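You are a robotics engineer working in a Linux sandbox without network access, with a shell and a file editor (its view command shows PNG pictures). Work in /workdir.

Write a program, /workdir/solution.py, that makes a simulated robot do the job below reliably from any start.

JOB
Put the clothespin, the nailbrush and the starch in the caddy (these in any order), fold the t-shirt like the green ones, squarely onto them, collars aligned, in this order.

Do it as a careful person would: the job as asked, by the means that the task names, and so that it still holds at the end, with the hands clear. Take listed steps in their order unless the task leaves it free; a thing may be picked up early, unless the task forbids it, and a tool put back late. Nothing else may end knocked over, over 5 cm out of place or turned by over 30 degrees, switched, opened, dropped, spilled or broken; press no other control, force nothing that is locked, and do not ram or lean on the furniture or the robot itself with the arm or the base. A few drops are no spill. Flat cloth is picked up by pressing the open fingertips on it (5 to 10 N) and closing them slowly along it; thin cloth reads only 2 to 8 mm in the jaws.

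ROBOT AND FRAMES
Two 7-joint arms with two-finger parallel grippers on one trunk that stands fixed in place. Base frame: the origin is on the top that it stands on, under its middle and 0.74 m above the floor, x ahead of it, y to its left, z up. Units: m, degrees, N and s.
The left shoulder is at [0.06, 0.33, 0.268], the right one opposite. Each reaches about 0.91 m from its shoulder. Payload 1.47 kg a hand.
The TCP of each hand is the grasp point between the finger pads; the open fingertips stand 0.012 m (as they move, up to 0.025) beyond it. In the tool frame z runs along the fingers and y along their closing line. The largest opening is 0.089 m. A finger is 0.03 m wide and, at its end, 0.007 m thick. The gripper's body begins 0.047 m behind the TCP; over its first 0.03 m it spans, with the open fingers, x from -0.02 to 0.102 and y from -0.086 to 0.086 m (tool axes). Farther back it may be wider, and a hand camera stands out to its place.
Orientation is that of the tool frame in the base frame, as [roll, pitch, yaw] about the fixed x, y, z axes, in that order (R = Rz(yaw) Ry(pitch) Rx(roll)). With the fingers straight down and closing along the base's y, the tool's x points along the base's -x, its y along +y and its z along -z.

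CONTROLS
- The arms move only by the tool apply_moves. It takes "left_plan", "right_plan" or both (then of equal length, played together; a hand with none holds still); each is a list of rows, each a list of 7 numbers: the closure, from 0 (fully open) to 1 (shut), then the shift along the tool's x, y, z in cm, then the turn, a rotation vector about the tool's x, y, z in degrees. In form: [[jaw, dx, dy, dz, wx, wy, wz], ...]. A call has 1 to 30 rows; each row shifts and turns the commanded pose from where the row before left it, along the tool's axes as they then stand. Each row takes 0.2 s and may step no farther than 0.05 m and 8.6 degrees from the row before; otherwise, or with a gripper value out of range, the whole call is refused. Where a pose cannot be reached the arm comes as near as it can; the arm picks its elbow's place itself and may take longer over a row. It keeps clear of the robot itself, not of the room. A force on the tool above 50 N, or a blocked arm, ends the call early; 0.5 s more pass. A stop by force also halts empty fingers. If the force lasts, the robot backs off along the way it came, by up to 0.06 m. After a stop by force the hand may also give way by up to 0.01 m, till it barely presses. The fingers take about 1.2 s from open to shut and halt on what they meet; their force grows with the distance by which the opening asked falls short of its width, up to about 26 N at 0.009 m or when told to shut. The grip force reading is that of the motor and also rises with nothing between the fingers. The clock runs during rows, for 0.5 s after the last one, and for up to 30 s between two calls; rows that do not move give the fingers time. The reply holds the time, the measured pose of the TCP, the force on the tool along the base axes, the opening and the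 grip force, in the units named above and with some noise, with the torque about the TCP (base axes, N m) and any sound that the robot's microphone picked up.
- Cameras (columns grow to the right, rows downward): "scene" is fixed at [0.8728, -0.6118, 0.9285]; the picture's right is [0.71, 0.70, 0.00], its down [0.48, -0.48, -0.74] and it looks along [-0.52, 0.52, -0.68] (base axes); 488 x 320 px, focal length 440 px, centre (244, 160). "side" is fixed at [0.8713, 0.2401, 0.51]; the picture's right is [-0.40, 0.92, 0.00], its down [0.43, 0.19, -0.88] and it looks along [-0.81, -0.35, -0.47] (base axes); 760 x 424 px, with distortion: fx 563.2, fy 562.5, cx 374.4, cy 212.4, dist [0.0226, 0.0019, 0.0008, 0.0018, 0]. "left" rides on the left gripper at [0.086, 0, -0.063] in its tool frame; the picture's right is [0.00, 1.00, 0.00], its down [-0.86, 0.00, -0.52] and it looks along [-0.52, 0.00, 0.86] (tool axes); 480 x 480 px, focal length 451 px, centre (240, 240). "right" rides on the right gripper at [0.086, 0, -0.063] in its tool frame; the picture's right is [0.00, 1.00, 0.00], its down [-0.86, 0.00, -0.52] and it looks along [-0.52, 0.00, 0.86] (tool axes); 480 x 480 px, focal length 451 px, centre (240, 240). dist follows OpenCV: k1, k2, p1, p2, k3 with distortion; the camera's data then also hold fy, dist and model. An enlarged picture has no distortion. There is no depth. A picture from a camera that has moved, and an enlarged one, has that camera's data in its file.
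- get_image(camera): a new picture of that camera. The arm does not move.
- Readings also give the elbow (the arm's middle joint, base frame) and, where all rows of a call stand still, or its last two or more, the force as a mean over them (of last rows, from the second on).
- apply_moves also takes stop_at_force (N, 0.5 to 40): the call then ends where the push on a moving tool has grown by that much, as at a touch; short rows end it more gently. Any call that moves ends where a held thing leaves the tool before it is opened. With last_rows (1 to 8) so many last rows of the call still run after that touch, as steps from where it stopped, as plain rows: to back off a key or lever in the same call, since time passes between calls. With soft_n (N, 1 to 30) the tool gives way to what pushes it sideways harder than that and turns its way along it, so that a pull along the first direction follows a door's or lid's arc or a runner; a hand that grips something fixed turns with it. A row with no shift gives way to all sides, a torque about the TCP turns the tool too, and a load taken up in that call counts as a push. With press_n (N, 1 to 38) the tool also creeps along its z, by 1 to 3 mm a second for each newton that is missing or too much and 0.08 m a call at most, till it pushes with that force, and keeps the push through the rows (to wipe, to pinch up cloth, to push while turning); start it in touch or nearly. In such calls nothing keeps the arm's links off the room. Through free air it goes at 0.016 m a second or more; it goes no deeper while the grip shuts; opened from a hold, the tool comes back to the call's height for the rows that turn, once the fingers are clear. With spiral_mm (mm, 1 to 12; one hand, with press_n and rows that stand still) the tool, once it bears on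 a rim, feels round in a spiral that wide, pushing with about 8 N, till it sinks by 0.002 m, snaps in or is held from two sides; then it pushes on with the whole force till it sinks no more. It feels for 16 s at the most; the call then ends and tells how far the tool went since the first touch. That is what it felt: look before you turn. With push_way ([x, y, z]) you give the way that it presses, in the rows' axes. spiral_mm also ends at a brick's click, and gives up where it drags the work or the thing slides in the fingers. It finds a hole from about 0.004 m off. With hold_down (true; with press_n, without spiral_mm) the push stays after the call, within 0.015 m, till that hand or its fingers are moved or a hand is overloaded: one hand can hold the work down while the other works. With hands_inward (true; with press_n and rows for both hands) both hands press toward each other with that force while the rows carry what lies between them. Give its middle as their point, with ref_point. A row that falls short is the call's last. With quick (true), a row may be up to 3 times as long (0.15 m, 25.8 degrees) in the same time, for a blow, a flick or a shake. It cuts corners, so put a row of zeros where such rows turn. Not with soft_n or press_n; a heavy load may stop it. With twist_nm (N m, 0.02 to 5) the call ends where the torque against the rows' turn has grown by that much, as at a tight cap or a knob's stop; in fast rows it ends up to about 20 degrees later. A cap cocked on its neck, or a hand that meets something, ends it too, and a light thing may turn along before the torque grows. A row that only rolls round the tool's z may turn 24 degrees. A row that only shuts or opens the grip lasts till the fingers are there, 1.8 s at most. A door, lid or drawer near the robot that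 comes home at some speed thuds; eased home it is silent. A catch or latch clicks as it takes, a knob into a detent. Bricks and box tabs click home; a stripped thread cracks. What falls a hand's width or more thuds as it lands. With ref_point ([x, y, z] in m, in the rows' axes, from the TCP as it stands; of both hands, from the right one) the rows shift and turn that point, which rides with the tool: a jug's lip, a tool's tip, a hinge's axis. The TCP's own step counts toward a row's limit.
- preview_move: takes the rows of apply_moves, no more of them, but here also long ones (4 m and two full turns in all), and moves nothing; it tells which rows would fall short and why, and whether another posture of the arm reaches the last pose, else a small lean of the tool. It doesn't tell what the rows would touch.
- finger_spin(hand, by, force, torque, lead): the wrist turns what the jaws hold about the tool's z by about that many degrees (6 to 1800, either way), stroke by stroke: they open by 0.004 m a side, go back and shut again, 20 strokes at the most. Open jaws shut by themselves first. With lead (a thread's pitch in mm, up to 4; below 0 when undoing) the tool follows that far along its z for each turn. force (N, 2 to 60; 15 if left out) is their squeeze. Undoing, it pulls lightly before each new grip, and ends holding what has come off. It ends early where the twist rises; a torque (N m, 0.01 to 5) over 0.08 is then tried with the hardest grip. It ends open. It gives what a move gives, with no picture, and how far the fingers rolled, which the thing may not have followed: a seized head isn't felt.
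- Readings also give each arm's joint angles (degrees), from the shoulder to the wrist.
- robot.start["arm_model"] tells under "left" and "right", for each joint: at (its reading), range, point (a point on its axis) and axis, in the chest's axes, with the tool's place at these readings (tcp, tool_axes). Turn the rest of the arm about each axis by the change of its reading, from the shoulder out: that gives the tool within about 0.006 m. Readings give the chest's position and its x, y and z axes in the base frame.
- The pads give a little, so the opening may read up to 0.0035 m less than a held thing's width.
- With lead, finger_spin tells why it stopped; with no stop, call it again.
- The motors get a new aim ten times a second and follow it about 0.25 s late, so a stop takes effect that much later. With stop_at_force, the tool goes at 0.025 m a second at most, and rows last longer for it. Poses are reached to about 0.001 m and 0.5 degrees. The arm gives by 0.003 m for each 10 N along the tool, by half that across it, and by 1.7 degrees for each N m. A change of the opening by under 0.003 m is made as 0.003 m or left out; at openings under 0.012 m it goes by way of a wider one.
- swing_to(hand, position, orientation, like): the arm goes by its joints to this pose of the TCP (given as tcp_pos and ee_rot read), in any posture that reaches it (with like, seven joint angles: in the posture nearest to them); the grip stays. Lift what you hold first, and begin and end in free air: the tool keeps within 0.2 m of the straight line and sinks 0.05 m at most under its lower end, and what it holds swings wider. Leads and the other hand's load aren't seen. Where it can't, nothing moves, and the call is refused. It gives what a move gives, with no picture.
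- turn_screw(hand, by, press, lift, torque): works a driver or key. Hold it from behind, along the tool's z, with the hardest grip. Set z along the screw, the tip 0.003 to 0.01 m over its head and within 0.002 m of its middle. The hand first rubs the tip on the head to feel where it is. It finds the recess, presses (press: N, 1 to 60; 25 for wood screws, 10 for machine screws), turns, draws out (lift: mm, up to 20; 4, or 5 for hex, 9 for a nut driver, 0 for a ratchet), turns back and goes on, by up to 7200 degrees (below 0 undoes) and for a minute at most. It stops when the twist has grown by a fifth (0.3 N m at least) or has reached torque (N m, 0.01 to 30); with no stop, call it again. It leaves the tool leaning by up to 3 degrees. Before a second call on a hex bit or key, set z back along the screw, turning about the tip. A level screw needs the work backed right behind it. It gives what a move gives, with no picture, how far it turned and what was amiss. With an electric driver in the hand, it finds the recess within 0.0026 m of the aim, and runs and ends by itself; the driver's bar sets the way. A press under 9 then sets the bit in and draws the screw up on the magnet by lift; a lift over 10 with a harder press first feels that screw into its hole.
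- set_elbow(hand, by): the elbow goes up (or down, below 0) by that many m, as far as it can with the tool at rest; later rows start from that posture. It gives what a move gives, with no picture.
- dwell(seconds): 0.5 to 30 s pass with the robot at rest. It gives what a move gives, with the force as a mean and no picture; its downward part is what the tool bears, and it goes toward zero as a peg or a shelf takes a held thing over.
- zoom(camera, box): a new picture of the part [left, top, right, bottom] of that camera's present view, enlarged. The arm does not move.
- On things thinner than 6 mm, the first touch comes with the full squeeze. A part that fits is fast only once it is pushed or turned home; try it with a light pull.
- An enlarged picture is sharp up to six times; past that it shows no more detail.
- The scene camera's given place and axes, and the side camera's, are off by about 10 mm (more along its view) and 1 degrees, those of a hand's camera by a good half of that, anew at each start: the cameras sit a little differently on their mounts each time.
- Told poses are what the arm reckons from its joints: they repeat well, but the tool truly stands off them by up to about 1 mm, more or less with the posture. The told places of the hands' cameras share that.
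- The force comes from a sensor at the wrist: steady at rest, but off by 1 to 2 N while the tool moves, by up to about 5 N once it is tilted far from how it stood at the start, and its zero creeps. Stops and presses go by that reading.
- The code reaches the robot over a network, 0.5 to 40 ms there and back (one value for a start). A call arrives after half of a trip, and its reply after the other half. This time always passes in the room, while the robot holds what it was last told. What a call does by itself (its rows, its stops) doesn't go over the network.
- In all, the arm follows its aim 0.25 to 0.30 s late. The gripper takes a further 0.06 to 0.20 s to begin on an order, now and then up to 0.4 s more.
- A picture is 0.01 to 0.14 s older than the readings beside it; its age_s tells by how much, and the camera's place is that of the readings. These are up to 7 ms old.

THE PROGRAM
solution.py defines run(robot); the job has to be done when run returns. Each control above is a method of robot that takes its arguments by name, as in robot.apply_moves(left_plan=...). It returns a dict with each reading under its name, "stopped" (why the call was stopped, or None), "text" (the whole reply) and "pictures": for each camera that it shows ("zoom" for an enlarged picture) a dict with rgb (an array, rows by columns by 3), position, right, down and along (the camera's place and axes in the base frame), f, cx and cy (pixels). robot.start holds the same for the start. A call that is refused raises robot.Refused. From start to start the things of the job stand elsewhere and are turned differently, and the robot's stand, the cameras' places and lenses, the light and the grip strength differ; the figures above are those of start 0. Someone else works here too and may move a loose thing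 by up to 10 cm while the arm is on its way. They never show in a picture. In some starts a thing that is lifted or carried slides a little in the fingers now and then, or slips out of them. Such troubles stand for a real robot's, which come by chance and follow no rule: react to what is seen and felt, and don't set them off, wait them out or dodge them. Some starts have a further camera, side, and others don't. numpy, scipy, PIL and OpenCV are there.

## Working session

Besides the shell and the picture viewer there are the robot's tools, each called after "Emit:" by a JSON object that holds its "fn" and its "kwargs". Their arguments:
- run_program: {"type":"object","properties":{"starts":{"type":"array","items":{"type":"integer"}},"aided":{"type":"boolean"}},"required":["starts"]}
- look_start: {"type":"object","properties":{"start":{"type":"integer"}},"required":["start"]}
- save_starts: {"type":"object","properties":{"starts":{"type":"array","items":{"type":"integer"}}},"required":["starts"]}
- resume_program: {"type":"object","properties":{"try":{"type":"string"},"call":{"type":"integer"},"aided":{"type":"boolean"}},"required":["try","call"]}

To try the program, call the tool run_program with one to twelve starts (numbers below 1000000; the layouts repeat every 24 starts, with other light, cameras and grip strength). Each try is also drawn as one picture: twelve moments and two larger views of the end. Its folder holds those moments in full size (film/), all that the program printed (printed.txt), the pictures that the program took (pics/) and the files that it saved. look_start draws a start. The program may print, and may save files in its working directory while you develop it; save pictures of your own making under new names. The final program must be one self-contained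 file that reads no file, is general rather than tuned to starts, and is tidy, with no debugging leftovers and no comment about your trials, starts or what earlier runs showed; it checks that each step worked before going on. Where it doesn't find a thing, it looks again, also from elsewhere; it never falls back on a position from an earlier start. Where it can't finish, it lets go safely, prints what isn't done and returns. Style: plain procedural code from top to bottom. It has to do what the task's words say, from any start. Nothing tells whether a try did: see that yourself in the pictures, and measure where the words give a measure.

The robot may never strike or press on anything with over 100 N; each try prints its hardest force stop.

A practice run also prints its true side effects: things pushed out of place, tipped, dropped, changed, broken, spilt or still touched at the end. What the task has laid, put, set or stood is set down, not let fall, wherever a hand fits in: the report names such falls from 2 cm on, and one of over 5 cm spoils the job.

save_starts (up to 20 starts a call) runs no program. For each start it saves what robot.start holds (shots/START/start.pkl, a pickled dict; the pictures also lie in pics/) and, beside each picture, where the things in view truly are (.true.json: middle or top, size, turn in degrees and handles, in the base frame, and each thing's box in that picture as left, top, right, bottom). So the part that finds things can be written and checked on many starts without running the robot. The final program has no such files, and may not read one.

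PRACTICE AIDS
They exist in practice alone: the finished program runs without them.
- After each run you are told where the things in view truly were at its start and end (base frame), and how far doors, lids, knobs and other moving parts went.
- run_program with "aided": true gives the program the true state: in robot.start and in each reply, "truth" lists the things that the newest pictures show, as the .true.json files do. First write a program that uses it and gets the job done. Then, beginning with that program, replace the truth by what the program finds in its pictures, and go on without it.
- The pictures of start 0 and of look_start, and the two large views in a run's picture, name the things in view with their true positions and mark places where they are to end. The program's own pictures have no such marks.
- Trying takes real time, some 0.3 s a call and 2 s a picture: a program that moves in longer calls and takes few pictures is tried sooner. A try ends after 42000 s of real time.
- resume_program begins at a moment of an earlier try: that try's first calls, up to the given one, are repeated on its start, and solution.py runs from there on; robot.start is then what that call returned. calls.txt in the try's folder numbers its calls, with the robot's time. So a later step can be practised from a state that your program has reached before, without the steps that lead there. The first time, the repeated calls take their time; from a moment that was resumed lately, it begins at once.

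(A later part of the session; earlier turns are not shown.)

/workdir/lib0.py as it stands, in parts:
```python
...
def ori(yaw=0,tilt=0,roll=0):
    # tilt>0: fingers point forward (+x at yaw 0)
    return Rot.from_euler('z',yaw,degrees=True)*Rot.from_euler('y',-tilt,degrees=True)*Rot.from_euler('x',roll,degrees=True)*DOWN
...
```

View /workdir/view/a.png

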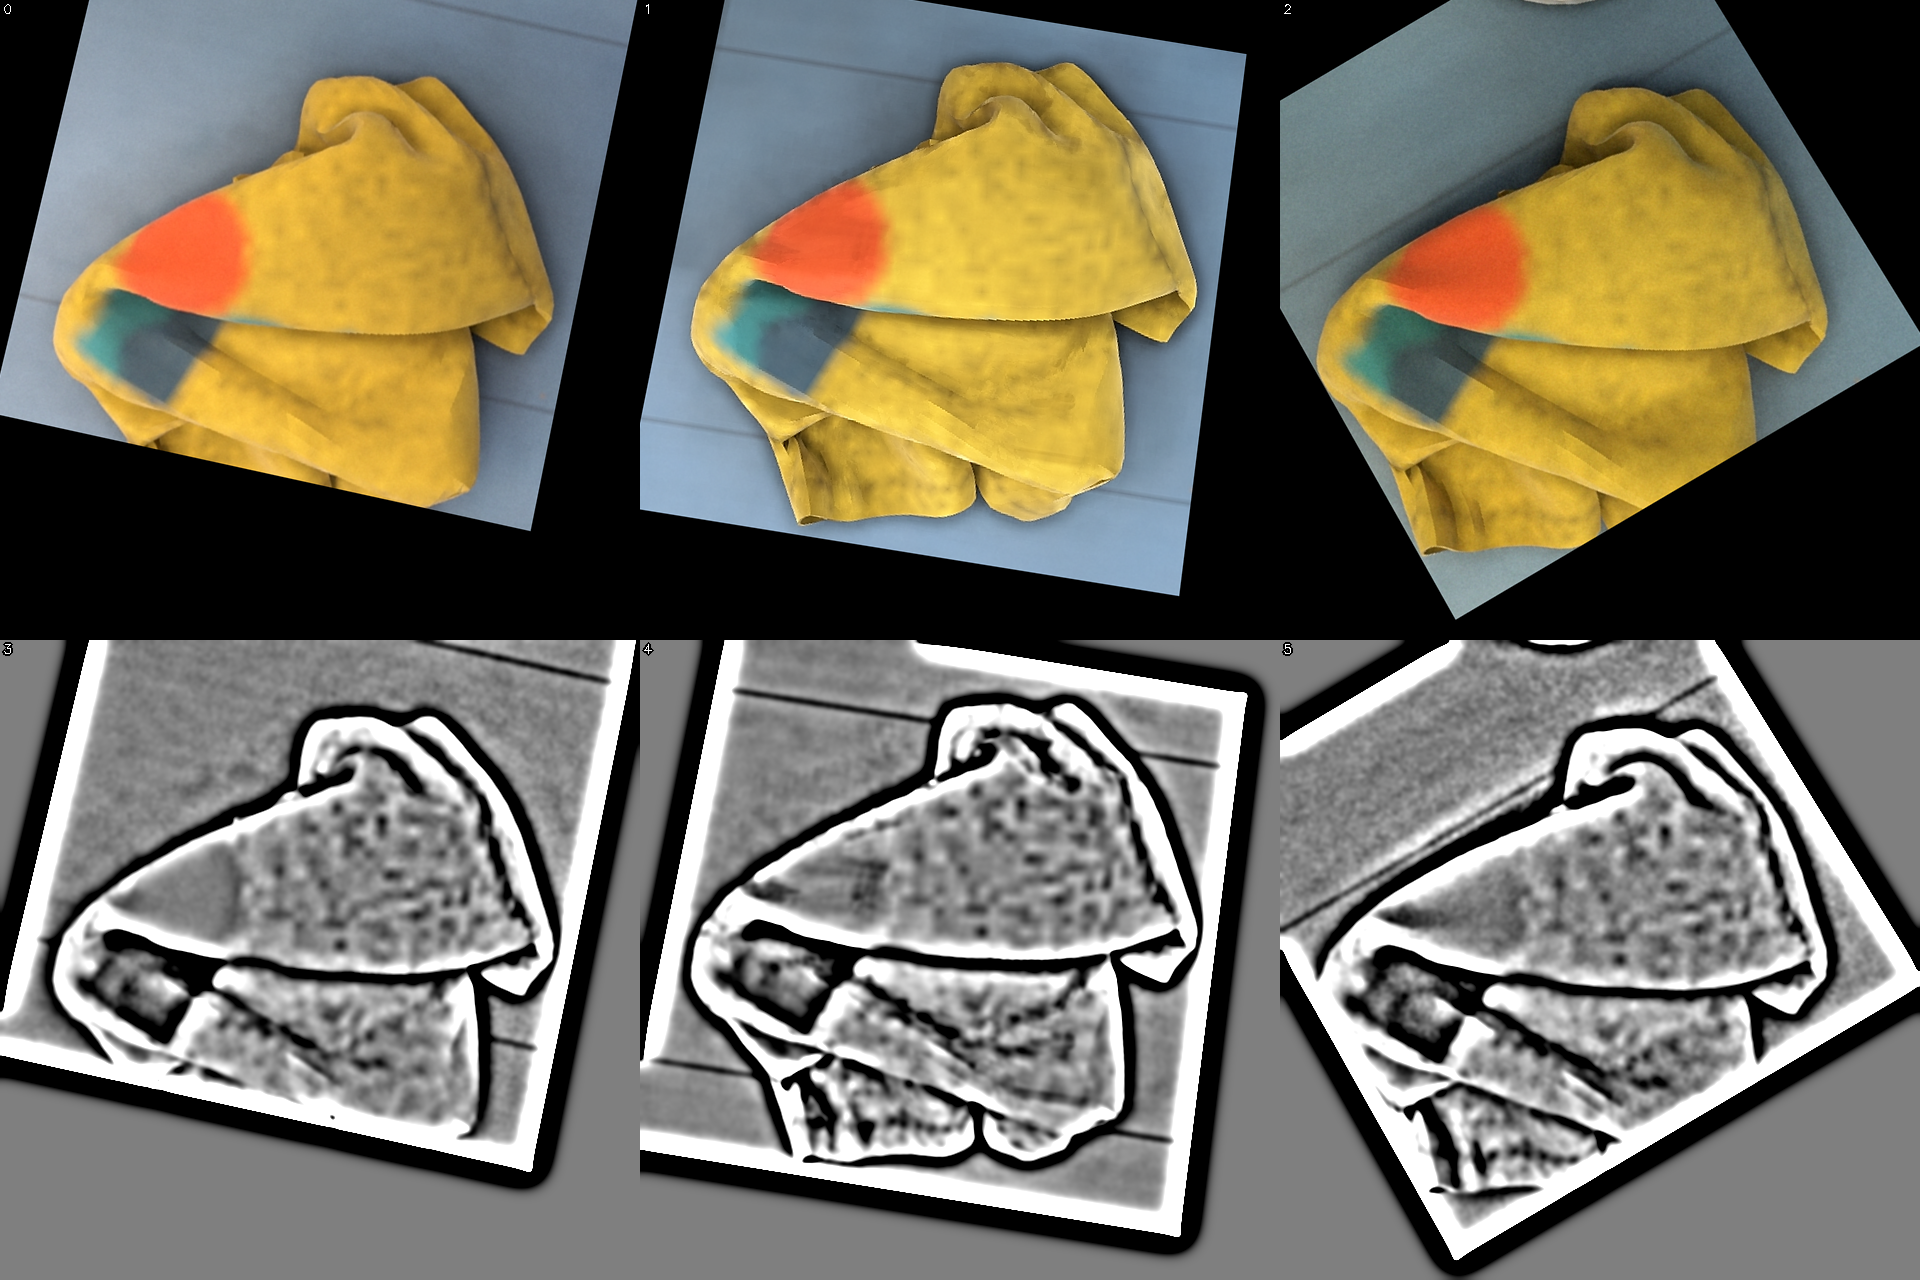

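View /workdir/view/b.png

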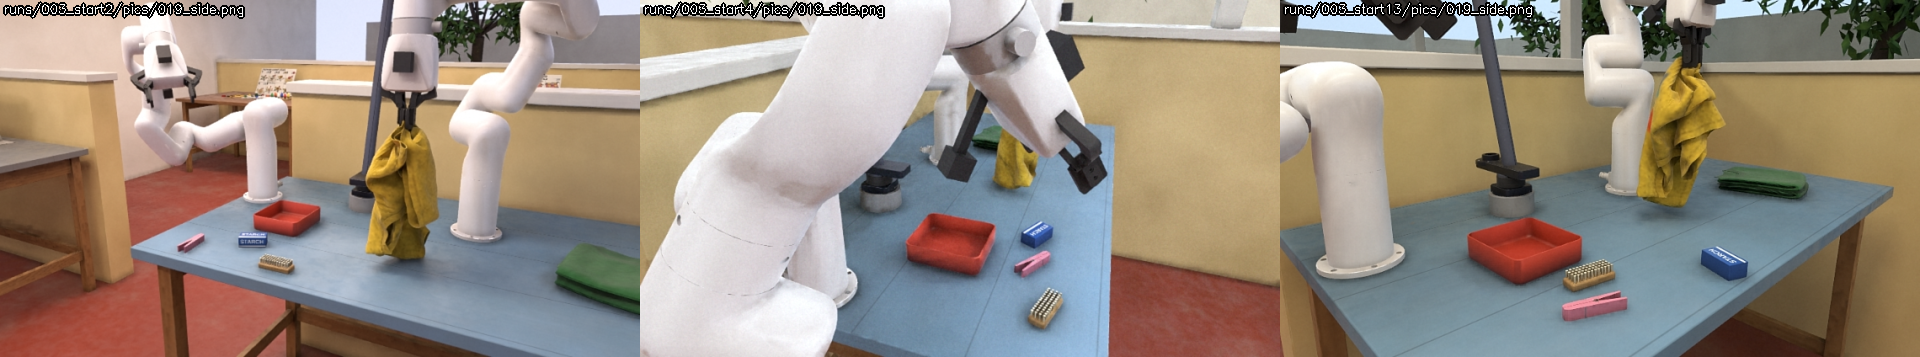

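```bash
cd /workdir
python3 - <<'E'
import pickle
for s in (0,1,3,9,16,4,12):
    d=pickle.load(open(f'shots/{s}/start.pkl','rb')); print(s,d['left_tcp_pos'],d['left_joint angles'],d['right_tcp_pos'],d['right_joint angles'])
print([ (s,list(pickle.load(open(f'shots/{s}/start.pkl','rb'))['pictures'])) for s in range(20) if len(pickle.load(open(f'shots/{s}/start.pkl','rb'))['pictures'])<4])
E
cat > kin.py <<'E'
import numpy as np,pickle
from scipy.spatial.transform import Rotation as Rot
M=pickle.load(open('/workdir/shots/0/start.pkl','rb'))['arm_model']
CH=np.array([0,0,0.268])
def rod(a,t):
    K=np.array([[0,-a[2],a[1]],[a[2],0,-a[0]],[-a[1],a[0],0]]); return np.eye(3)+np.sin(t)*K+(1-np.cos(t))*K@K
def fk(h,q):
    m=M[h]; R=np.eye(3); t=np.zeros(3); P=[];A=[]
    for i in range(7):
        p=R@m['point'][i]+t; a=R@m['axis'][i]; a/=np.linalg.norm(a); P.append(p+CH);A.append(a)
        Q=rod(a,np.radians(q[i]-m['at'][i])); R=Q@R; t=Q@(t-p)+p
    return R@m['tcp']+t+CH, R@np.array(m['tool_axes']).T, np.array(P),np.array(A)
if __name__=='__main__':
    for h in M:
        p,R,P,A=fk(h,np.zeros(7)); print(h,p.round(3),R.round(2),P.round(3),A.round(2),sep='\n')
E
python3 kin.py
```

```text
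0 [0.4307, 0.1698, 0.3045] [69.6, -19.7, -39.6, 119.2, -12.7, 76.5, -145.2] [0.4212, -0.1915, 0.2972] [80.8, -29.6, -48.3, 122.8, -22.1, 78.8, -139.0]
1 [0.5497, 0.0359, 0.2993] [4.8, 21.7, 33.7, 80.8, -12.0, 81.0, -141.4] [0.3882, -0.309, 0.3082] [61.3, -43.1, -40.8, 129.6, -26.6, 86.1, -149.1]
3 [0.4623, -0.0199, 0.2671] [30.0, 11.3, 12.3, 96.8, -2.6, 72.3, -137.1] [0.0677, -0.7301, 0.2844] [-87.9, -15.0, -0.9, 123.2, -0.2, 71.9, 91.4]
9 [0.3884, -0.047, 0.2973] [43.9, 4.1, 5.2, 100.7, -0.4, 75.2, -130.8] [0.0685, -0.7304, 0.3446] [-79.4, -15.3, -8.1, 113.5, -2.2, 81.6, 93.1]
16 [0.462, 0.0303, 0.2552] [22.6, 5.2, 14.7, 106.4, -1.4, 68.5, -142.2] [0.2681, -0.6726, 0.3536] [-59.5, -15.0, 0.6, 111.9, 0.2, 83.0, 121.1]
4 [0.3544, 0.1651, 0.3229] [61.7, -31.1, -24.7, 127.1, -12.6, 81.9, -138.0] [0.5613, -0.338, 0.2619] [106.7, -38.5, -87.1, 103.1, -39.0, 81.6, -152.8]
12 [0.5256, 0.0749, 0.3439] [6.3, 11.9, 26.0, 84.5, -5.2, 84.8, -147.7] [0.3806, -0.2636, 0.3355] [73.4, -44.6, -40.9, 125.0, -27.4, 91.5, -138.9]
[]
left
[-0.041  0.33   1.15 ]
[[-1.  0.  0.]
 [-0. -1.  0.]
 [ 0.  0.  1.]]
[[ 0.06   0.33   0.268]
 [ 0.06   0.33   0.268]
 [ 0.06   0.33   0.561]
 [ 0.113  0.33   0.561]
 [ 0.035  0.33   0.903]
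 [ 0.035  0.33   0.903]
 [-0.041  0.33   1.   ]]
[[ 0.  0. -1.]
 [-0.  1.  0.]
 [-0.  0. -1.]
 [-0.  1. -0.]
 [-0. -0. -1.]
 [-0.  1. -0.]
 [-0. -0. -1.]]
right
[-0.041 -0.33   1.15 ]
[[-1. -0.  0.]
 [ 0. -1.  0.]
 [ 0.  0.  1.]]
[[ 0.06  -0.33   0.268]
 [ 0.06  -0.33   0.268]
 [ 0.06  -0.33   0.561]
 [ 0.112 -0.33   0.561]
 [ 0.035 -0.33   0.904]
 [ 0.035 -0.33   0.904]
 [-0.041 -0.33   1.001]]
[[ 0.  0.  1.]
 [ 0.  1.  0.]
 [ 0. -0.  1.]
 [ 0.  1. -0.]
 [ 0.  0.  1.]
 [ 0.  1. -0.]
 [ 0.  0.  1.]]
```

```bash
cd /workdir; cat > lib1.py <<'E'
import time, pickle
import numpy as np, cv2
from scipy.spatial.transform import Rotation as Rot

HANDS=("left","right")
SH={"left":np.array([0.06,0.33]),"right":np.array([0.06,-0.33])}
S={}
DOWN=Rot.from_euler('xyz',[180,0,180],degrees=True)
def ori(yaw=0,tilt=0,roll=0):
    return Rot.from_euler('z',yaw,degrees=True)*Rot.from_euler('y',-tilt,degrees=True)*Rot.from_euler('x',roll,degrees=True)*DOWN
def azim(h,p):
    d=np.array(p[:2])-SH[h]; return np.degrees(np.arctan2(d[1],d[0]))
def note(r):
    S['r']=r
    return r
def measured(h):
    r=S['r']; p=np.array(r[h+'_tcp_pos'],float); R=Rot.from_euler('xyz',r[h+'_ee_rot'],degrees=True)
    y,t,o=(R*DOWN.inv()).as_euler('ZYX',degrees=True)
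    j7=r[h+'_joint angles'][6]
    guess=azim(h,p)+180+(j7 if h=='left' else -j7)
    y+=360*np.round((guess-y)/360)
    return np.array([*p,y,-t,o])
def wind(h,p,yaw):
    a=azim(h,p); return a+(yaw-a)%360
def P(h,p,yaw,tilt=0,roll=0):
    return np.array([*p,wind(h,p,yaw),tilt,roll],float)
def eye(h,c,yaw,tilt=-31):
    return P(h,np.array(c)-ori(yaw,tilt).apply([0.086,0,-0.063]),yaw,tilt)
def rows_for(s,states):
    rows=[]
    for t in states:
        R=ori(*s[3:6]); Q=ori(*t[3:6])
        d=R.inv().apply(t[:3]-s[:3])*100; w=(R.inv()*Q).as_rotvec(degrees=True)
        rows.append([float(np.clip(t[6],0,1)),*map(float,d),*map(float,w)]); s=t
    return rows
def rep(tag,r,hs,t):
    print(tag,'t',r['time_s'],'real',round(time.time()-t,1),*[(h[0],measured(h).round(3).tolist(),r[h+'_joint angles'],r[h+'_ft_force'],r[h+'_opening'],r[h+'_gripper_force']) for h in hs],r['stopped'] or '',flush=True)
def count(a,b,step,turn):
    return max(1,int(np.ceil(np.linalg.norm(b[:3]-a[:3])/step)),int(np.ceil((np.linalg.norm(b[3:5]-a[3:5])+abs(b[5]-a[5]))/turn)))
def go(robot,step=0.045,turn=8.0,nmin=1,tag='go',**kw):
    tg={h:kw.pop(h) for h in HANDS if h in kw}
    cur={h:measured(h) for h in tg}
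    n=max([nmin]+[count(cur[h],tg[h][0],step,turn) for h in tg])
    for a in range(0,n,30):
        plans={}
        for h in tg:
            st=[np.r_[cur[h]+(tg[h][0]-cur[h])*k/n,tg[h][1]] for k in range(a+1,min(n,a+30)+1)]
            plans[h+'_plan']=rows_for(measured(h),st)
        t=time.time()
        r=note(robot.apply_moves(**plans,**kw))
        rep(f'{tag}{n}',r,tg,t)
        for h in tg:
            if np.linalg.norm(measured(h)[:3]-(cur[h]+(tg[h][0]-cur[h])*min(n,a+30)/n)[:3])>0.01: print('SHORT',h,tg[h][0].round(3),r['text'][:300].replace('\n',' | '))
        if r['stopped']: break
    return r
def raw(robot,tag='raw',**kw):
    t=time.time()
    r=note(robot.apply_moves(**kw))
    rep(tag,r,[h for h in HANDS if h+'_plan' in kw],t)
    return r
def thing(r,name):
    for t in r.get('truth') or []:
        if t['name']==name: return t
def shirt(r): return thing(r,'yellow t-shirt')
def shot(robot,cam,name,box=None):
    r=robot.zoom(camera=cam,box=box) if box else robot.get_image(camera=cam)
    pickle.dump(dict(r,state=S['r']['text']),open(name+'.pkl','wb'))
    t=shirt(r)
    if t and S.get('verbose'): print('shot',name,t['own_corners'],t['neck'],t['lies_open'],flush=True)
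    return r
E
cat lib1.py > solution.py; cat >> solution.py <<'E'
def run(robot):
    import os
    note(robot.start)
    print(os.getcwd(),os.cpu_count())
    views=[((0.30,0.55,0.62),90,-31,(0.30,-0.15,0.62),-90,-31),
           ((0.30,0.15,0.62),135,-31,(0.30,-0.52,0.62),-135,-31),
           ((0.25,0.45,0.42),200,-31,(0.36,-0.2,0.42),-200,-31),
           ((0.30,0.50,0.45),270,-10,(0.36,-0.36,0.40),-270,-5)]
    for k,(a,ay,at,b,by,bt) in enumerate(views):
        go(robot,left=(eye('left',a,ay,at),0),right=(eye('right',b,by,bt),0))
        shot(robot,'left',f'L{k}'); shot(robot,'right',f'R{k}')
    if abs(robot.start['left_tcp_pos'][0]-0.4258)<0.0002:
        r=robot.preview_move(right_plan=[[0,0,0,0,0,0,40],[0,-40,0,0,0,0,0],[0,-40,0,0,0,0,0]]); print({k:v for k,v in r.items() if k not in('truth','pictures')})
        t=time.time(); r=note(robot.swing_to(hand='right',position=[0.42,-0.33,0.15],orientation=[180,0,0])); rep('swing',r,['right'],t)
        for j in (0,0.3,0.5,0.7,0.85,1):
            go(robot,right=(P('right',[0.42,-0.33,0.033],180),j),nmin=4)
            go(robot,right=(P('right',[0.42,-0.33,0.005],180),j),step=0.004,stop_at_force=3,tag='touch')
            r=note(robot.dwell(seconds=0.5)); rep('dw',r,['right'],time.time())
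        go(robot,right=(P('right',[0.42,-0.33,0.1],180),0))
        for k in range(2):
            t=time.time(); raw(robot,'quick',right_plan=[[0,0,0,-12*(1-2*k),0,0,0]]*2,quick=True)
        raw(robot,'quickturn',right_plan=[[0,0,0,0,0,0,25]]*4,quick=True)
        raw(robot,'closemoving',right_plan=[[1,0,0,-0.1,0,0,0]]*3)
        raw(robot,'openmoving',right_plan=[[0.6,0,0,-0.1,0,0,0]]*1)
        raw(robot,'close',right_plan=[[1,0,0,0,0,0,0]])
E
```

```text
(no output)
```

Emit:
{"fn": "run_program", "kwargs": {"starts": [0,1,3,5,6,7,9,11,12,15,16,19], "aided": true}}

```text
start 0: the program ran to its end; ended at 13 s after 12 calls; force stops 0; side effects: none; picture: runs/004_start0/film.png
truly, at the start (base frame, m): clothespin middle [0.404, 0.022, 0.008], turned 105.0 degrees; line caddy top [0.185, -0.185, 0.004], turned 90.0 degrees; nailbrush middle [0.392, -0.254, 0.012], turned -92.0 degrees; starch middle [0.319, -0.129, 0.013], turned -165.0 degrees; yellow t-shirt middle [0.254, 0.124, 0.024], its own corners (two of the hem, then the upper outer ends) [[0.257, 0.093, 0.001], [0.272, 0.113, 0.001], [0.239, 0.176, 0.001], [0.332, 0.096, 0.007]], the middle of its top edge [0.194, 0.133, 0.01], 23% lying open; caddy middle [0.185, -0.185, 0.021], turned 90.0 degrees
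truly, at the end (base frame, m): clothespin middle [0.404, 0.022, 0.008], turned 105.0 degrees; line caddy top [0.185, -0.185, 0.004], turned 90.0 degrees; nailbrush middle [0.392, -0.254, 0.012], turned -92.0 degrees; starch middle [0.319, -0.129, 0.013], turned -165.0 degrees; yellow t-shirt middle [0.254, 0.124, 0.024], its own corners (two of the hem, then the upper outer ends) [[0.257, 0.093, 0.001], [0.272, 0.113, 0.001], [0.239, 0.176, 0.001], [0.332, 0.096, 0.007]], the middle of its top edge [0.194, 0.133, 0.01], 23% lying open; caddy middle [0.185, -0.185, 0.021], turned 90.0 degrees; folded green t-shirt middle [0.167, 0.512, 0.031], turned 95.0 degrees; folded green t-shirt middle [0.165, 0.518, 0.01], turned 92.0 degrees
/workdir/runs/004_start0 2
go12 t 3.8 real 13.3 ('l', [0.302, 0.59, 0.521, 89.9, -30.8, 0.2], [70.8, -29.1, -93.6, 53.6, -0.6, 136.3, -110.7], [0.9, 0.0, -0.4], 0.0887, 0.1) ('r', [0.3, -0.192, 0.522, 269.9, -31.0, -0.2], [53.0, -44.1, -23.3, 108.4, 9.6, 95.4, -54.2], [0.6, 0.2, 0.0], 0.0887, 0.0) 
go10 t 7.2 real 12.1 ('l', [0.271, 0.18, 0.523, 135.3, -31.2, 0.3], [-6.4, -56.4, 8.7, 117.7, 29.0, 94.0, -36.5], [0.3, 0.7, -0.3], 0.0887, 0.0) ('r', [0.271, -0.549, 0.522, 225.0, -30.9, -0.1], [34.9, -55.4, -42.8, 92.6, -13.4, 109.3, -52.4], [0.5, 1.0, 0.2], 0.0887, 0.1) 
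go10 t 10.6 real 11.3 ('l', [0.212, 0.435, 0.323, 199.7, -31.1, -0.2], [-38.7, -93.1, -5.9, 162.4, 4.3, 81.3, -19.7], [-0.2, -0.3, 0.1], 0.0887, 0.1) ('r', [0.323, -0.186, 0.321, 159.9, -31.4, -0.2], [-1.7, -64.2, 33.9, 149.9, 11.2, 64.4, 38.9], [0.2, 0.3, 0.2], 0.0887, 0.1) 
go10 t 13.3 real 6.0 ('l', [0.3, 0.427, 0.374, 270.3, -9.8, 0.3], [-69.9, -56.8, 29.1, 130.0, 18.1, 94.5, 41.8], [-0.8, -0.3, 0.6], 0.0887, 0.0) ('r', [0.36, -0.28, 0.33, 89.8, -4.8, 0.2], [-35.2, -42.2, 33.0, 129.3, 16.7, 87.5, 80.1], [-0.3, 0.0, -0.3], 0.0887, 0.1)

start 1: the program ran to its end; ended at 14 s after 12 calls; force stops 0; side effects: none; picture: runs/004_start1/film.png
truly, at the start (base frame, m): clothespin middle [0.399, -0.199, 0.008], turned -176.0 degrees; line caddy top [0.185, -0.185, 0.004], turned 90.0 degrees; nailbrush middle [0.442, -0.08, 0.012], turned 102.0 degrees; starch middle [0.312, -0.312, 0.013], turned -137.0 degrees; yellow t-shirt middle [0.202, 0.162, 0.024], its own corners (two of the hem, then the upper outer ends) [[0.219, 0.136, 0.001], [0.223, 0.161, 0.001], [0.164, 0.201, 0.001], [0.283, 0.174, 0.007]], the middle of its top edge [0.145, 0.142, 0.01], 23% lying open; caddy middle [0.185, -0.185, 0.021], turned 90.0 degrees
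truly, at the end (base frame, m): clothespin middle [0.399, -0.199, 0.008], turned -176.0 degrees; line caddy top [0.185, -0.185, 0.004], turned 90.0 degrees; nailbrush middle [0.442, -0.08, 0.012], turned 102.0 degrees; starch middle [0.312, -0.312, 0.013], turned -137.0 degrees; yellow t-shirt middle [0.202, 0.162, 0.024], its own corners (two of the hem, then the upper outer ends) [[0.219, 0.136, 0.001], [0.223, 0.161, 0.001], [0.164, 0.201, 0.001], [0.283, 0.174, 0.007]], the middle of its top edge [0.145, 0.142, 0.01], 23% lying open; folded green t-shirt middle [0.32, 0.457, 0.031], turned 82.0 degrees; folded green t-shirt middle [0.323, 0.472, 0.01], turned 80.0 degrees; caddy middle [0.185, -0.185, 0.021], turned 90.0 degrees
/workdir/runs/004_start1 2
go15 t 3.7 real 12.5 ('l', [0.3, 0.592, 0.522, 90.3, -30.9, 0.0], [-47.1, 13.3, -19.7, 51.0, 26.8, 142.7, -139.6], [0.4, 0.0, 0.1], 0.0889, 0.0) ('r', [0.3, -0.191, 0.522, 269.9, -31.0, 0.0], [39.9, -40.6, -18.2, 108.0, 16.3, 97.3, -61.3], [-0.5, -1.7, 0.6], 0.0889, 0.0) 
go10 t 7.1 real 12.5 ('l', [0.269, 0.18, 0.522, 134.4, -31.0, 0.1], [-52.4, -64.1, 13.3, 113.5, 51.2, 119.0, -61.7], [-0.1, 0.0, 0.3], 0.0889, 0.0) ('r', [0.272, -0.549, 0.522, 225.2, -30.9, 0.2], [25.3, -48.3, -44.5, 93.2, -6.1, 107.3, -60.9], [-0.1, -0.9, 0.1], 0.0889, 0.0) 
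go10 t 10.8 real 14.9 ('l', [0.21, 0.435, 0.322, 200.4, -31.2, 0.3], [-54.0, -92.5, -2.0, 162.1, 15.1, 84.2, -32.1], [-0.2, 0.0, 0.1], 0.0889, 0.1) ('r', [0.321, -0.187, 0.323, 160.2, -31.0, -0.1], [-11.6, -70.8, 38.2, 149.0, 21.4, 68.1, 28.9], [0.3, 0.4, -0.1], 0.0889, 0.1) 
go10 t 14.2 real 12.5 ('l', [0.3, 0.426, 0.373, 269.9, -10.0, -0.3], [-74.2, -58.8, 30.8, 129.6, 20.2, 96.0, 38.5], [-0.1, -0.4, -0.1], 0.0889, 0.1) ('r', [0.359, -0.28, 0.33, 89.5, -4.9, 0.0], [-48.0, -49.2, 39.3, 128.8, 24.0, 91.1, 71.9], [-0.2, 0.3, 0.2], 0.0889, 0.1)

start 3: the program ran to its end; ended at 19 s after 13 calls; force stops 0; side effects: none; picture: runs/004_start3/film.png
truly, at the start (base frame, m): clothespin middle [0.44, -0.429, 0.008], turned 93.0 degrees; line caddy top [0.185, -0.485, 0.004], turned 90.0 degrees; nailbrush middle [0.33, -0.431, 0.012], turned -137.0 degrees; starch middle [0.333, -0.558, 0.013], turned -63.0 degrees; yellow t-shirt middle [0.23, -0.16, 0.024], its own corners (two of the hem, then the upper outer ends) [[0.245, -0.187, 0.001], [0.251, -0.163, 0.001], [0.195, -0.119, 0.001], [0.313, -0.155, 0.007]], the middle of its top edge [0.172, -0.176, 0.01], 23% lying open; caddy middle [0.185, -0.485, 0.021], turned 90.0 degrees; folded green t-shirt middle [0.297, 0.272, 0.031], turned 113.0 degrees; folded green t-shirt middle [0.295, 0.28, 0.01], turned 110.0 degrees
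truly, at the end (base frame, m): clothespin middle [0.44, -0.429, 0.008], turned 93.0 degrees; line caddy top [0.185, -0.485, 0.004], turned 90.0 degrees; nailbrush middle [0.33, -0.431, 0.012], turned -137.0 degrees; starch middle [0.333, -0.558, 0.013], turned -63.0 degrees; yellow t-shirt middle [0.23, -0.16, 0.024], its own corners (two of the hem, then the upper outer ends) [[0.245, -0.187, 0.001], [0.251, -0.163, 0.001], [0.195, -0.119, 0.001], [0.313, -0.155, 0.007]], the middle of its top edge [0.172, -0.176, 0.01], 23% lying open; folded green t-shirt middle [0.297, 0.272, 0.031], turned 113.0 degrees; folded green t-shirt middle [0.295, 0.28, 0.01], turned 110.0 degrees; caddy middle [0.185, -0.485, 0.021], turned 90.0 degrees
/workdir/runs/004_start3 2
go35 t 6.8 real 23.5 ('l', [0.323, 0.504, 0.485, 77.0, -26.7, -0.2], [-4.5, -7.3, -37.0, 80.2, 14.1, 126.5, -137.1], [-0.4, -0.3, 0.2], 0.0889, 0.1) ('r', [0.267, -0.268, 0.487, 231.3, -26.4, -0.2], [2.6, -56.2, -4.3, 121.8, 17.1, 97.2, -46.9], [0.0, 0.2, -0.4], 0.0889, 0.2) 
go35 t 8.4 real 6.7 ('l', [0.3, 0.591, 0.522, 90.1, -30.8, 0.2], [-28.1, 17.4, -50.2, 49.2, 33.8, 146.3, -146.5], [-0.7, 0.1, 0.2], 0.0889, 0.1) ('r', [0.3, -0.191, 0.522, 270.0, -31.1, 0.2], [21.3, -37.6, -10.0, 107.3, 24.5, 101.1, -70.3], [0.1, 0.1, 0.1], 0.0889, 0.0) 
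go10 t 11.9 real 9.6 ('l', [0.272, 0.18, 0.522, 134.9, -31.0, 0.0], [-24.1, -58.8, 12.1, 116.3, 38.1, 101.7, -46.6], [-0.5, 0.2, 0.6], 0.0889, 0.1) ('r', [0.272, -0.549, 0.522, 225.6, -30.8, 0.4], [8.1, -36.9, -43.6, 92.9, 5.5, 107.4, -74.4], [0.4, 0.3, -0.4], 0.0889, 0.0) 
go10 t 15.4 real 10.1 ('l', [0.211, 0.435, 0.321, 199.9, -31.0, -0.1], [-54.0, -92.3, -1.9, 162.1, 15.0, 84.1, -32.5], [0.0, 0.4, 0.4], 0.0889, 0.0) ('r', [0.323, -0.185, 0.324, 159.5, -30.9, -0.4], [-25.7, -81.1, 42.1, 147.0, 34.9, 75.8, 16.8], [0.1, 0.3, -0.4], 0.0889, 0.0) 
go10 t 18.9 real 11.5 ('l', [0.299, 0.427, 0.373, 270.1, -9.9, -0.1], [-74.6, -59.1, 30.8, 129.8, 20.5, 96.0, 38.3], [0.3, 0.1, 0.0], 0.0889, 0.1) ('r', [0.36, -0.28, 0.33, 90.1, -5.1, 0.1], [-64.4, -60.8, 44.2, 127.2, 33.9, 99.2, 59.2], [0.2, 0.5, 0.4], 0.0889, 0.1)

start 5: the program ran to its end; ended at 46 s after 39 calls; force stops 0; side effects: none; picture: runs/004_start5/film.png
truly, at the start (base frame, m): clothespin middle [0.44, -0.058, 0.008], turned -59.0 degrees; line caddy top [0.235, -0.135, 0.004], turned 90.0 degrees; nailbrush middle [0.336, -0.015, 0.012], turned -26.0 degrees; starch middle [0.377, -0.245, 0.013], turned -27.0 degrees; yellow t-shirt middle [0.275, 0.15, 0.024], its own corners (two of the hem, then the upper outer ends) [[0.285, 0.121, 0.001], [0.295, 0.144, 0.001], [0.248, 0.197, 0.001], [0.357, 0.14, 0.007]], the middle of its top edge [0.214, 0.145, 0.01], 24% lying open; caddy middle [0.235, -0.135, 0.021], turned 90.0 degrees
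truly, at the end (base frame, m): clothespin middle [0.44, -0.058, 0.008], turned -59.0 degrees; line caddy top [0.235, -0.135, 0.004], turned 90.0 degrees; nailbrush middle [0.336, -0.015, 0.012], turned -26.0 degrees; starch middle [0.377, -0.245, 0.013], turned -27.0 degrees; yellow t-shirt middle [0.275, 0.15, 0.024], its own corners (two of the hem, then the upper outer ends) [[0.285, 0.121, 0.001], [0.295, 0.144, 0.001], [0.248, 0.197, 0.001], [0.357, 0.14, 0.007]], the middle of its top edge [0.214, 0.145, 0.01], 24% lying open; caddy middle [0.235, -0.135, 0.021], turned 90.0 degrees; folded green t-shirt middle [0.202, 0.559, 0.031], turned 111.0 degrees; folded green t-shirt middle [0.2, 0.565, 0.01], turned 108.0 degrees
e-01  5.0e-03  1.8e+02  0.0e+00  0.0e+00] time_s: 32.2 | left_tcp_pos: [0.3001, 0.4251, 0.3752] | left_ee_rot: [179.9, -10.3, 89.7] | left_ft_force: [0.2, -0.4, 0.3] | left_wrist_torque: [0.06, 0.03, 0.01] | left_opening: 0.0888 | left_gripper_force: 0.1 | left_joint angles: [-76.3, -60.3, 31.3, 129.4, 21.6, 96.8, 36.8] | left_elbow: [0.0321, 0.0981, 0.452
dw t 33.2 real 0.0 ('r', [0.42, -0.33, 0.025, 180.0, -0.0, -0.2], [25.2, 5.3, -24.3, 151.8, 6.1, 23.4, -4.7], [0.2, -0.1, 0.3], 0.0127, 0.0) 
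go4 t 34.6 real 4.7 ('r', [0.42, -0.329, 0.033, 180.0, -0.1, -0.2], [25.4, 3.7, -24.7, 151.7, 4.3, 24.9, -3.2], [0.0, 0.0, -0.2], 0.0, 22.3) 
touch7 t 36.0 real 3.9 ('r', [0.42, -0.33, 0.024, 180.0, -0.0, -0.2], [25.1, 5.4, -24.2, 151.8, 6.2, 23.3, -4.7], [-0.4, -0.2, 0.9], 0.0, 22.5) stopped in row 4 (right hand): the force on the tool changed by as much as was asked; the commanded pose now lies on the row's line, as far along as the tool got
SHORT right [ 4.2e-01 -3.3e-01  5.0e-03  1.8e+02  0.0e+00  0.0e+00] time_s: 36.0 | left_tcp_pos: [0.3001, 0.4251, 0.3752] | left_ee_rot: [179.9, -10.3, 89.7] | left_ft_force: [0.3, -0.5, 0.3] | left_wrist_torque: [0.06, 0.05, 0.01] | left_opening: 0.0888 | left_gripper_force: 0.0 | left_joint angles: [-76.3, -60.3, 31.3, 129.4, 21.6, 96.8, 36.8] | left_elbow: [0.0321, 0.0981, 0.452
dw t 37.0 real 0.0 ('r', [0.42, -0.33, 0.024, 180.0, -0.0, -0.2], [25.1, 5.5, -24.2, 151.8, 6.3, 23.3, -4.8], [0.1, -0.1, 0.4], 0.0, 22.1) 
go2 t 38.1 real 4.0 ('r', [0.42, -0.33, 0.1, 180.1, -0.1, 0.4], [24.6, -9.2, -24.8, 149.7, -6.8, 38.8, 5.3], [-0.2, -0.1, -0.2], 0.0697, 0.1) 
quick t 39.1 real 3.9 ('r', [0.42, -0.329, 0.34, 180.0, -0.5, 0.3], [22.9, -24.9, -17.7, 121.4, -7.7, 82.0, 7.7], [-0.2, 0.1, 0.1], 0.0888, 0.1) 
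quick t 40.1 real 3.3 ('r', [0.42, -0.33, 0.1, 180.1, 0.3, 0.3], [24.3, -8.9, -24.5, 149.3, -6.3, 39.2, 4.8], [-0.1, 0.0, 0.0], 0.0888, 0.0) 
quickturn t 41.5 real 4.0 ('r', [0.42, -0.33, 0.1, 79.8, -0.1, 0.1], [13.2, -8.5, -13.2, 149.5, -3.3, 38.9, 102.9], [-0.1, 0.1, -0.1], 0.0888, 0.1) 
closemoving t 43.2 real 6.8 ('r', [0.42, -0.33, 0.103, 79.9, -0.2, 0.1], [13.1, -8.9, -13.2, 149.3, -3.4, 39.5, 102.8], [-0.1, 0.1, 0.0], 0.0, 17.7) 
openmoving t 44.5 real 5.2 ('r', [0.42, -0.33, 0.104, 79.9, -0.2, 0.1], [13.1, -9.0, -13.2, 149.3, -3.5, 39.7, 102.8], [-0.1, -0.1, -0.1], 0.0359, 0.1) 
close t 45.9 real 5.8 ('r', [0.42, -0.33, 0.104, 79.9, -0.2, 0.1], [13.1, -9.0, -13.2, 149.3, -3.5, 39.7, 102.8], [0.0, 0.0, 0.0], 0.0, 22.3)

start 6: the program ran to its end; ended at 46 s after 39 calls; force stops 0; side effects: none; picture: runs/004_start6/film.png
truly, at the start (base frame, m): clothespin middle [0.387, -0.182, 0.008], turned 94.0 degrees; line caddy top [0.235, -0.135, 0.004], turned 90.0 degrees; nailbrush middle [0.391, -0.005, 0.012], turned -176.0 degrees; starch middle [0.449, -0.141, 0.013], turned 99.0 degrees; yellow t-shirt middle [0.341, 0.253, 0.024], its own corners (two of the hem, then the upper outer ends) [[0.353, 0.224, 0.001], [0.361, 0.248, 0.001], [0.31, 0.298, 0.001], [0.424, 0.25, 0.007]], the middle of its top edge [0.281, 0.243, 0.01], 23% lying open; caddy middle [0.235, -0.135, 0.021], turned 90.0 degrees
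truly, at the end (base frame, m): clothespin middle [0.387, -0.182, 0.008], turned 94.0 degrees; line caddy top [0.235, -0.135, 0.004], turned 90.0 degrees; nailbrush middle [0.391, -0.005, 0.012], turned -176.0 degrees; starch middle [0.449, -0.141, 0.013], turned 99.0 degrees; yellow t-shirt middle [0.341, 0.253, 0.024], its own corners (two of the hem, then the upper outer ends) [[0.353, 0.224, 0.001], [0.361, 0.248, 0.001], [0.31, 0.298, 0.001], [0.424, 0.25, 0.007]], the middle of its top edge [0.281, 0.243, 0.01], 23% lying open; caddy middle [0.235, -0.135, 0.021], turned 90.0 degrees; folded green t-shirt middle [0.234, 0.63, 0.031], turned 90.0 degrees; folded green t-shirt middle [0.235, 0.64, 0.01], turned 87.0 degrees
-01 -3.3e-01  5.0e-03  1.8e+02  0.0e+00  0.0e+00] time_s: 32.5 | left_tcp_pos: [0.2999, 0.4252, 0.3753] | left_ee_rot: [179.8, -10.1, 89.7] | left_ft_force: [-0.2, 0.0, 0.3] | left_wrist_torque: [0.0, -0.05, 0.0] | left_opening: 0.0888 | left_gripper_force: 0.1 | left_joint angles: [-76.3, -60.3, 31.1, 129.4, 21.7, 96.8, 36.6] | left_elbow: [0.031, 0.0981, 0.4519]
dw t 33.5 real 0.0 ('r', [0.42, -0.33, 0.025, 180.0, 0.1, 0.1], [21.1, 5.1, -20.3, 151.7, 4.0, 23.7, -2.8], [-0.1, -0.1, 0.0], 0.0127, 0.1) 
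go4 t 34.9 real 4.5 ('r', [0.42, -0.33, 0.033, 180.0, 0.1, 0.1], [21.2, 3.6, -20.6, 151.5, 2.6, 25.3, -1.8], [0.0, 0.2, 0.1], 0.0, 22.1) 
touch8 t 36.3 real 3.6 ('r', [0.421, -0.33, 0.024, 180.0, 0.2, 0.1], [21.0, 5.5, -20.1, 151.5, 4.3, 23.6, -3.0], [-0.8, -0.1, 1.6], 0.0, 23.0) stopped in row 5 (right hand): the force on the tool changed by as much as was asked; the commanded pose now lies on the row's line, as far along as the tool got
SHORT right [ 4.2e-01 -3.3e-01  5.0e-03  1.8e+02  0.0e+00  0.0e+00] time_s: 36.3 | left_tcp_pos: [0.2999, 0.4252, 0.3753] | left_ee_rot: [179.7, -10.1, 89.7] | left_ft_force: [0.0, -0.2, 0.1] | left_wrist_torque: [0.02, -0.01, 0.01] | left_opening: 0.0888 | left_gripper_force: 0.1 | left_joint angles: [-76.3, -60.3, 31.1, 129.4, 21.7, 96.8, 36.6] | left_elbow: [0.031, 0.0981, 0.451
dw t 37.4 real 0.0 ('r', [0.421, -0.33, 0.024, 180.0, 0.1, 0.1], [21.0, 5.5, -20.1, 151.5, 4.3, 23.6, -3.0], [-0.1, 0.1, 0.4], 0.0, 22.8) 
go2 t 38.4 real 3.9 ('r', [0.42, -0.331, 0.1, 179.8, -0.4, 0.0], [20.1, -9.4, -20.6, 150.1, -5.2, 38.4, 4.0], [0.2, 0.9, -0.1], 0.0664, 0.0) 
quick t 39.4 real 4.3 ('r', [0.418, -0.33, 0.34, 180.0, -0.6, 0.0], [18.7, -24.9, -14.7, 121.8, -6.2, 81.7, 6.2], [-0.1, -0.3, 0.3], 0.0888, 0.0) 
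quick t 40.4 real 3.4 ('r', [0.419, -0.331, 0.1, 180.0, 0.1, 0.0], [19.8, -9.1, -20.3, 149.7, -5.0, 39.0, 3.7], [-0.4, 0.1, -0.3], 0.0888, 0.0) 
quickturn t 41.8 real 4.9 ('r', [0.42, -0.33, 0.1, 79.7, -0.1, -0.1], [9.2, -8.5, -9.4, 149.8, -2.3, 38.6, 102.0], [-0.1, -0.1, 0.0], 0.0888, 0.0) 
closemoving t 43.5 real 6.0 ('r', [0.42, -0.33, 0.103, 79.6, -0.1, -0.1], [9.2, -9.0, -9.4, 149.6, -2.4, 39.2, 102.2], [-0.1, 0.1, -0.1], 0.0, 20.9) 
openmoving t 44.9 real 5.4 ('r', [0.42, -0.33, 0.104, 79.6, -0.1, -0.1], [9.2, -9.2, -9.4, 149.6, -2.5, 39.4, 102.2], [0.0, 0.2, -0.1], 0.0359, 0.1) 
close t 46.2 real 5.4 ('r', [0.42, -0.33, 0.104, 79.6, -0.1, -0.1], [9.2, -9.2, -9.4, 149.6, -2.5, 39.4, 102.2], [0.1, 0.1, -0.1], 0.0, 22.6)

start 7: the program ran to its end; ended at 11 s after 12 calls; force stops 0; side effects: none; picture: runs/004_start7/film.png
truly, at the start (base frame, m): clothespin middle [0.487, -0.154, 0.008], turned 93.0 degrees; line caddy top [0.235, -0.135, 0.004], turned 90.0 degrees; nailbrush middle [0.415, -0.208, 0.012], turned -69.0 degrees; starch middle [0.428, -0.038, 0.013], turned -42.0 degrees; yellow t-shirt middle [0.306, 0.255, 0.024], its own corners (two of the hem, then the upper outer ends) [[0.311, 0.225, 0.001], [0.325, 0.246, 0.001], [0.287, 0.306, 0.001], [0.386, 0.233, 0.007]], the middle of its top edge [0.246, 0.26, 0.01], 23% lying open; caddy middle [0.235, -0.135, 0.021], turned 90.0 degrees
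truly, at the end (base frame, m): clothespin middle [0.487, -0.154, 0.008], turned 93.0 degrees; line caddy top [0.235, -0.135, 0.004], turned 90.0 degrees; nailbrush middle [0.415, -0.208, 0.012], turned -69.0 degrees; starch middle [0.428, -0.038, 0.013], turned -42.0 degrees; yellow t-shirt middle [0.306, 0.255, 0.024], its own corners (two of the hem, then the upper outer ends) [[0.311, 0.225, 0.001], [0.325, 0.246, 0.001], [0.287, 0.306, 0.001], [0.386, 0.233, 0.007]], the middle of its top edge [0.246, 0.26, 0.01], 23% lying open; folded green t-shirt middle [0.354, 0.503, 0.031], turned 85.0 degrees; caddy middle [0.235, -0.135, 0.021], turned 90.0 degrees; folded green t-shirt middle [0.356, 0.516, 0.01], turned 82.0 degrees
/workdir/runs/004_start7 2
go12 t 3.2 real 10.3 ('l', [0.3, 0.591, 0.522, 90.0, -30.8, -0.0], [71.0, -26.9, -97.7, 53.5, 1.7, 136.4, -113.2], [0.5, -0.3, -0.3], 0.0888, 0.1) ('r', [0.3, -0.191, 0.522, 270.2, -31.0, 0.1], [38.4, -40.2, -17.6, 107.9, 17.1, 97.6, -62.3], [-0.3, -0.2, -0.3], 0.0888, 0.1) 
go10 t 5.8 real 8.5 ('l', [0.27, 0.179, 0.523, 135.2, -30.8, 0.1], [-8.2, -56.6, 9.5, 117.4, 29.8, 94.8, -37.4], [0.0, -0.1, -0.3], 0.0888, 0.1) ('r', [0.27, -0.55, 0.522, 224.9, -30.9, -0.1], [23.7, -47.2, -44.8, 92.9, -4.9, 107.5, -62.1], [0.0, 0.5, -0.5], 0.0888, 0.0) 
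go10 t 7.5 real 6.0 ('l', [0.248, 0.285, 0.439, 162.0, -30.8, 0.7], [-19.4, -75.9, 3.6, 138.2, 21.6, 91.8, -30.3], [0.1, -0.2, -0.1], 0.0888, 0.0) ('r', [0.293, -0.397, 0.437, 197.7, -30.6, -0.2], [-0.6, -65.1, -14.9, 135.6, 0.5, 81.3, -28.0], [-0.1, -0.4, -0.3], 0.0888, 0.0) stopped in row 6 (left hand): the arm was blocked (forearm on something outside); the commanded pose is now the measured one
SHORT left [  0.211   0.436   0.322 200.    -31.      0.   ] time_s: 7.5 | left_tcp_pos: [0.2479, 0.2853, 0.4386] | left_ee_rot: [179.3, -30.8, -18.0] | left_ft_force: [0.1, -0.2, -0.1] | left_wrist_torque: [0.06, 0.0, 0.0] | left_opening: 0.0888 | left_gripper_force: 0.0 | left_joint angles: [-19.4, -75.9, 3.6, 138.2, 21.6, 91.8, -30.3] | left_elbow: [-0.1951, 0.2368, 0.389
SHORT right [  0.321  -0.186   0.322 160.    -31.      0.   ] time_s: 7.5 | left_tcp_pos: [0.2479, 0.2853, 0.4386] | left_ee_rot: [179.3, -30.8, -18.0] | left_ft_force: [0.1, -0.2, -0.1] | left_wrist_torque: [0.06, 0.0, 0.0] | left_opening: 0.0888 | left_gripper_force: 0.0 | left_joint angles: [-19.4, -75.9, 3.6, 138.2, 21.6, 91.8, -30.3] | left_elbow: [-0.1951, 0.2368, 0.389
go14 t 10.9 real 9.8 ('l', [0.3, 0.426, 0.374, 269.9, -10.3, 0.0], [-71.8, -58.0, 30.0, 129.8, 19.1, 95.2, 40.2], [-0.1, -0.1, 0.3], 0.0888, 0.0) ('r', [0.36, -0.281, 0.331, 90.0, -5.2, 0.1], [-41.8, -45.5, 36.5, 128.9, 20.0, 89.1, 75.8], [0.0, -0.2, -0.2], 0.0888, 0.1)

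start 9: the program ran to its end; ended at 19 s after 13 calls; force stops 0; side effects: none; picture: runs/004_start9/film.png
truly, at the start (base frame, m): clothespin middle [0.41, -0.327, 0.008], turned -116.0 degrees; line caddy top [0.235, -0.335, 0.004], turned 90.0 degrees; nailbrush middle [0.375, -0.222, 0.012], turned -82.0 degrees; starch middle [0.324, -0.458, 0.013], turned 91.0 degrees; yellow t-shirt middle [0.299, -0.031, 0.024], its own corners (two of the hem, then the upper outer ends) [[0.294, -0.061, 0.001], [0.314, -0.045, 0.001], [0.297, 0.024, 0.001], [0.367, -0.077, 0.007]], the middle of its top edge [0.243, -0.007, 0.01], 23% lying open; caddy middle [0.235, -0.335, 0.021], turned 90.0 degrees
truly, at the end (base frame, m): clothespin middle [0.41, -0.327, 0.008], turned -116.0 degrees; line caddy top [0.235, -0.335, 0.004], turned 90.0 degrees; nailbrush middle [0.375, -0.222, 0.012], turned -82.0 degrees; starch middle [0.324, -0.458, 0.013], turned 91.0 degrees; yellow t-shirt middle [0.299, -0.031, 0.024], its own corners (two of the hem, then the upper outer ends) [[0.294, -0.061, 0.001], [0.314, -0.045, 0.001], [0.297, 0.024, 0.001], [0.367, -0.077, 0.007]], the middle of its top edge [0.243, -0.007, 0.01], 23% lying open; caddy middle [0.235, -0.335, 0.021], turned 90.0 degrees; folded green t-shirt middle [0.296, 0.349, 0.031], turned 60.0 degrees; folded green t-shirt middle [0.303, 0.351, 0.01], turned 58.0 degrees
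/workdir/runs/004_start9 2
go34 t 6.6 real 25.0 ('l', [0.31, 0.516, 0.495, 79.1, -27.2, -0.1], [13.2, -8.7, -54.7, 77.3, 12.6, 128.5, -134.7], [-0.5, -0.2, 0.1], 0.0889, 0.0) ('r', [0.273, -0.255, 0.501, 238.4, -27.2, 0.0], [11.7, -53.2, -6.8, 118.5, 15.6, 96.7, -47.3], [0.9, -0.8, 0.4], 0.0889, 0.0) 
go34 t 8.8 real 8.8 ('l', [0.3, 0.591, 0.521, 90.2, -31.3, 0.2], [-22.0, 21.7, -65.2, 48.0, 39.5, 149.6, -151.2], [-0.7, 0.1, 0.5], 0.0889, 0.0) ('r', [0.299, -0.192, 0.522, 269.9, -31.2, 0.1], [27.3, -38.5, -12.9, 107.7, 22.0, 99.8, -67.6], [0.6, -0.7, 0.5], 0.0889, 0.1) 
go10 t 12.2 real 12.9 ('l', [0.272, 0.18, 0.521, 135.4, -31.0, 0.1], [-15.1, -57.5, 10.7, 117.2, 33.5, 97.3, -41.4], [-0.3, 0.9, 0.7], 0.0889, 0.0) ('r', [0.272, -0.548, 0.522, 225.3, -30.9, 0.3], [13.2, -40.2, -44.2, 93.2, 2.3, 106.9, -70.3], [1.1, -1.0, 0.4], 0.0889, 0.0) 
go10 t 14.6 real 8.7 ('l', [0.254, 0.287, 0.449, 161.5, -31.0, 0.3], [-25.7, -74.1, 4.5, 135.8, 24.8, 93.6, -35.1], [0.3, 1.2, 1.0], 0.0889, 0.1) ('r', [0.293, -0.399, 0.441, 198.3, -30.6, 0.0], [-10.7, -62.3, -11.9, 134.5, 7.5, 82.3, -36.3], [1.0, -1.0, 0.3], 0.0889, 0.0) stopped in row 6 (left hand): the arm was blocked (forearm on something outside); the commanded pose is now the measured one
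SHORT left [  0.211   0.436   0.322 200.    -31.      0.   ] time_s: 14.6 | left_tcp_pos: [0.2538, 0.2869, 0.4487] | left_ee_rot: [179.7, -31.0, -18.5] | left_ft_force: [0.3, 1.2, 1.0] | left_wrist_torque: [-0.14, 0.11, -0.1] | left_opening: 0.0889 | left_gripper_force: 0.1 | left_joint angles: [-25.7, -74.1, 4.5, 135.8, 24.8, 93.6, -35.1] | left_elbow: [-0.1791, 0.2099, 0.3
SHORT right [  0.321  -0.186   0.322 160.    -31.      0.   ] time_s: 14.6 | left_tcp_pos: [0.2538, 0.2869, 0.4487] | left_ee_rot: [179.7, -31.0, -18.5] | left_ft_force: [0.3, 1.2, 1.0] | left_wrist_torque: [-0.14, 0.11, -0.1] | left_opening: 0.0889 | left_gripper_force: 0.1 | left_joint angles: [-25.7, -74.1, 4.5, 135.8, 24.8, 93.6, -35.1] | left_elbow: [-0.1791, 0.2099, 0.3
go14 t 18.8 real 15.7 ('l', [0.3, 0.425, 0.372, 269.8, -10.1, -0.1], [-77.9, -61.1, 31.9, 129.6, 22.5, 97.2, 35.7], [0.3, 0.1, 0.4], 0.0889, 0.0) ('r', [0.359, -0.28, 0.33, 90.1, -5.0, -0.1], [-52.7, -52.5, 41.0, 128.7, 26.9, 93.0, 67.7], [-0.1, 0.2, -0.1], 0.0889, 0.1)

start 11: the program ran to its end; ended at 12 s after 12 calls; force stops 0; side effects: none; picture: runs/004_start11/film.png
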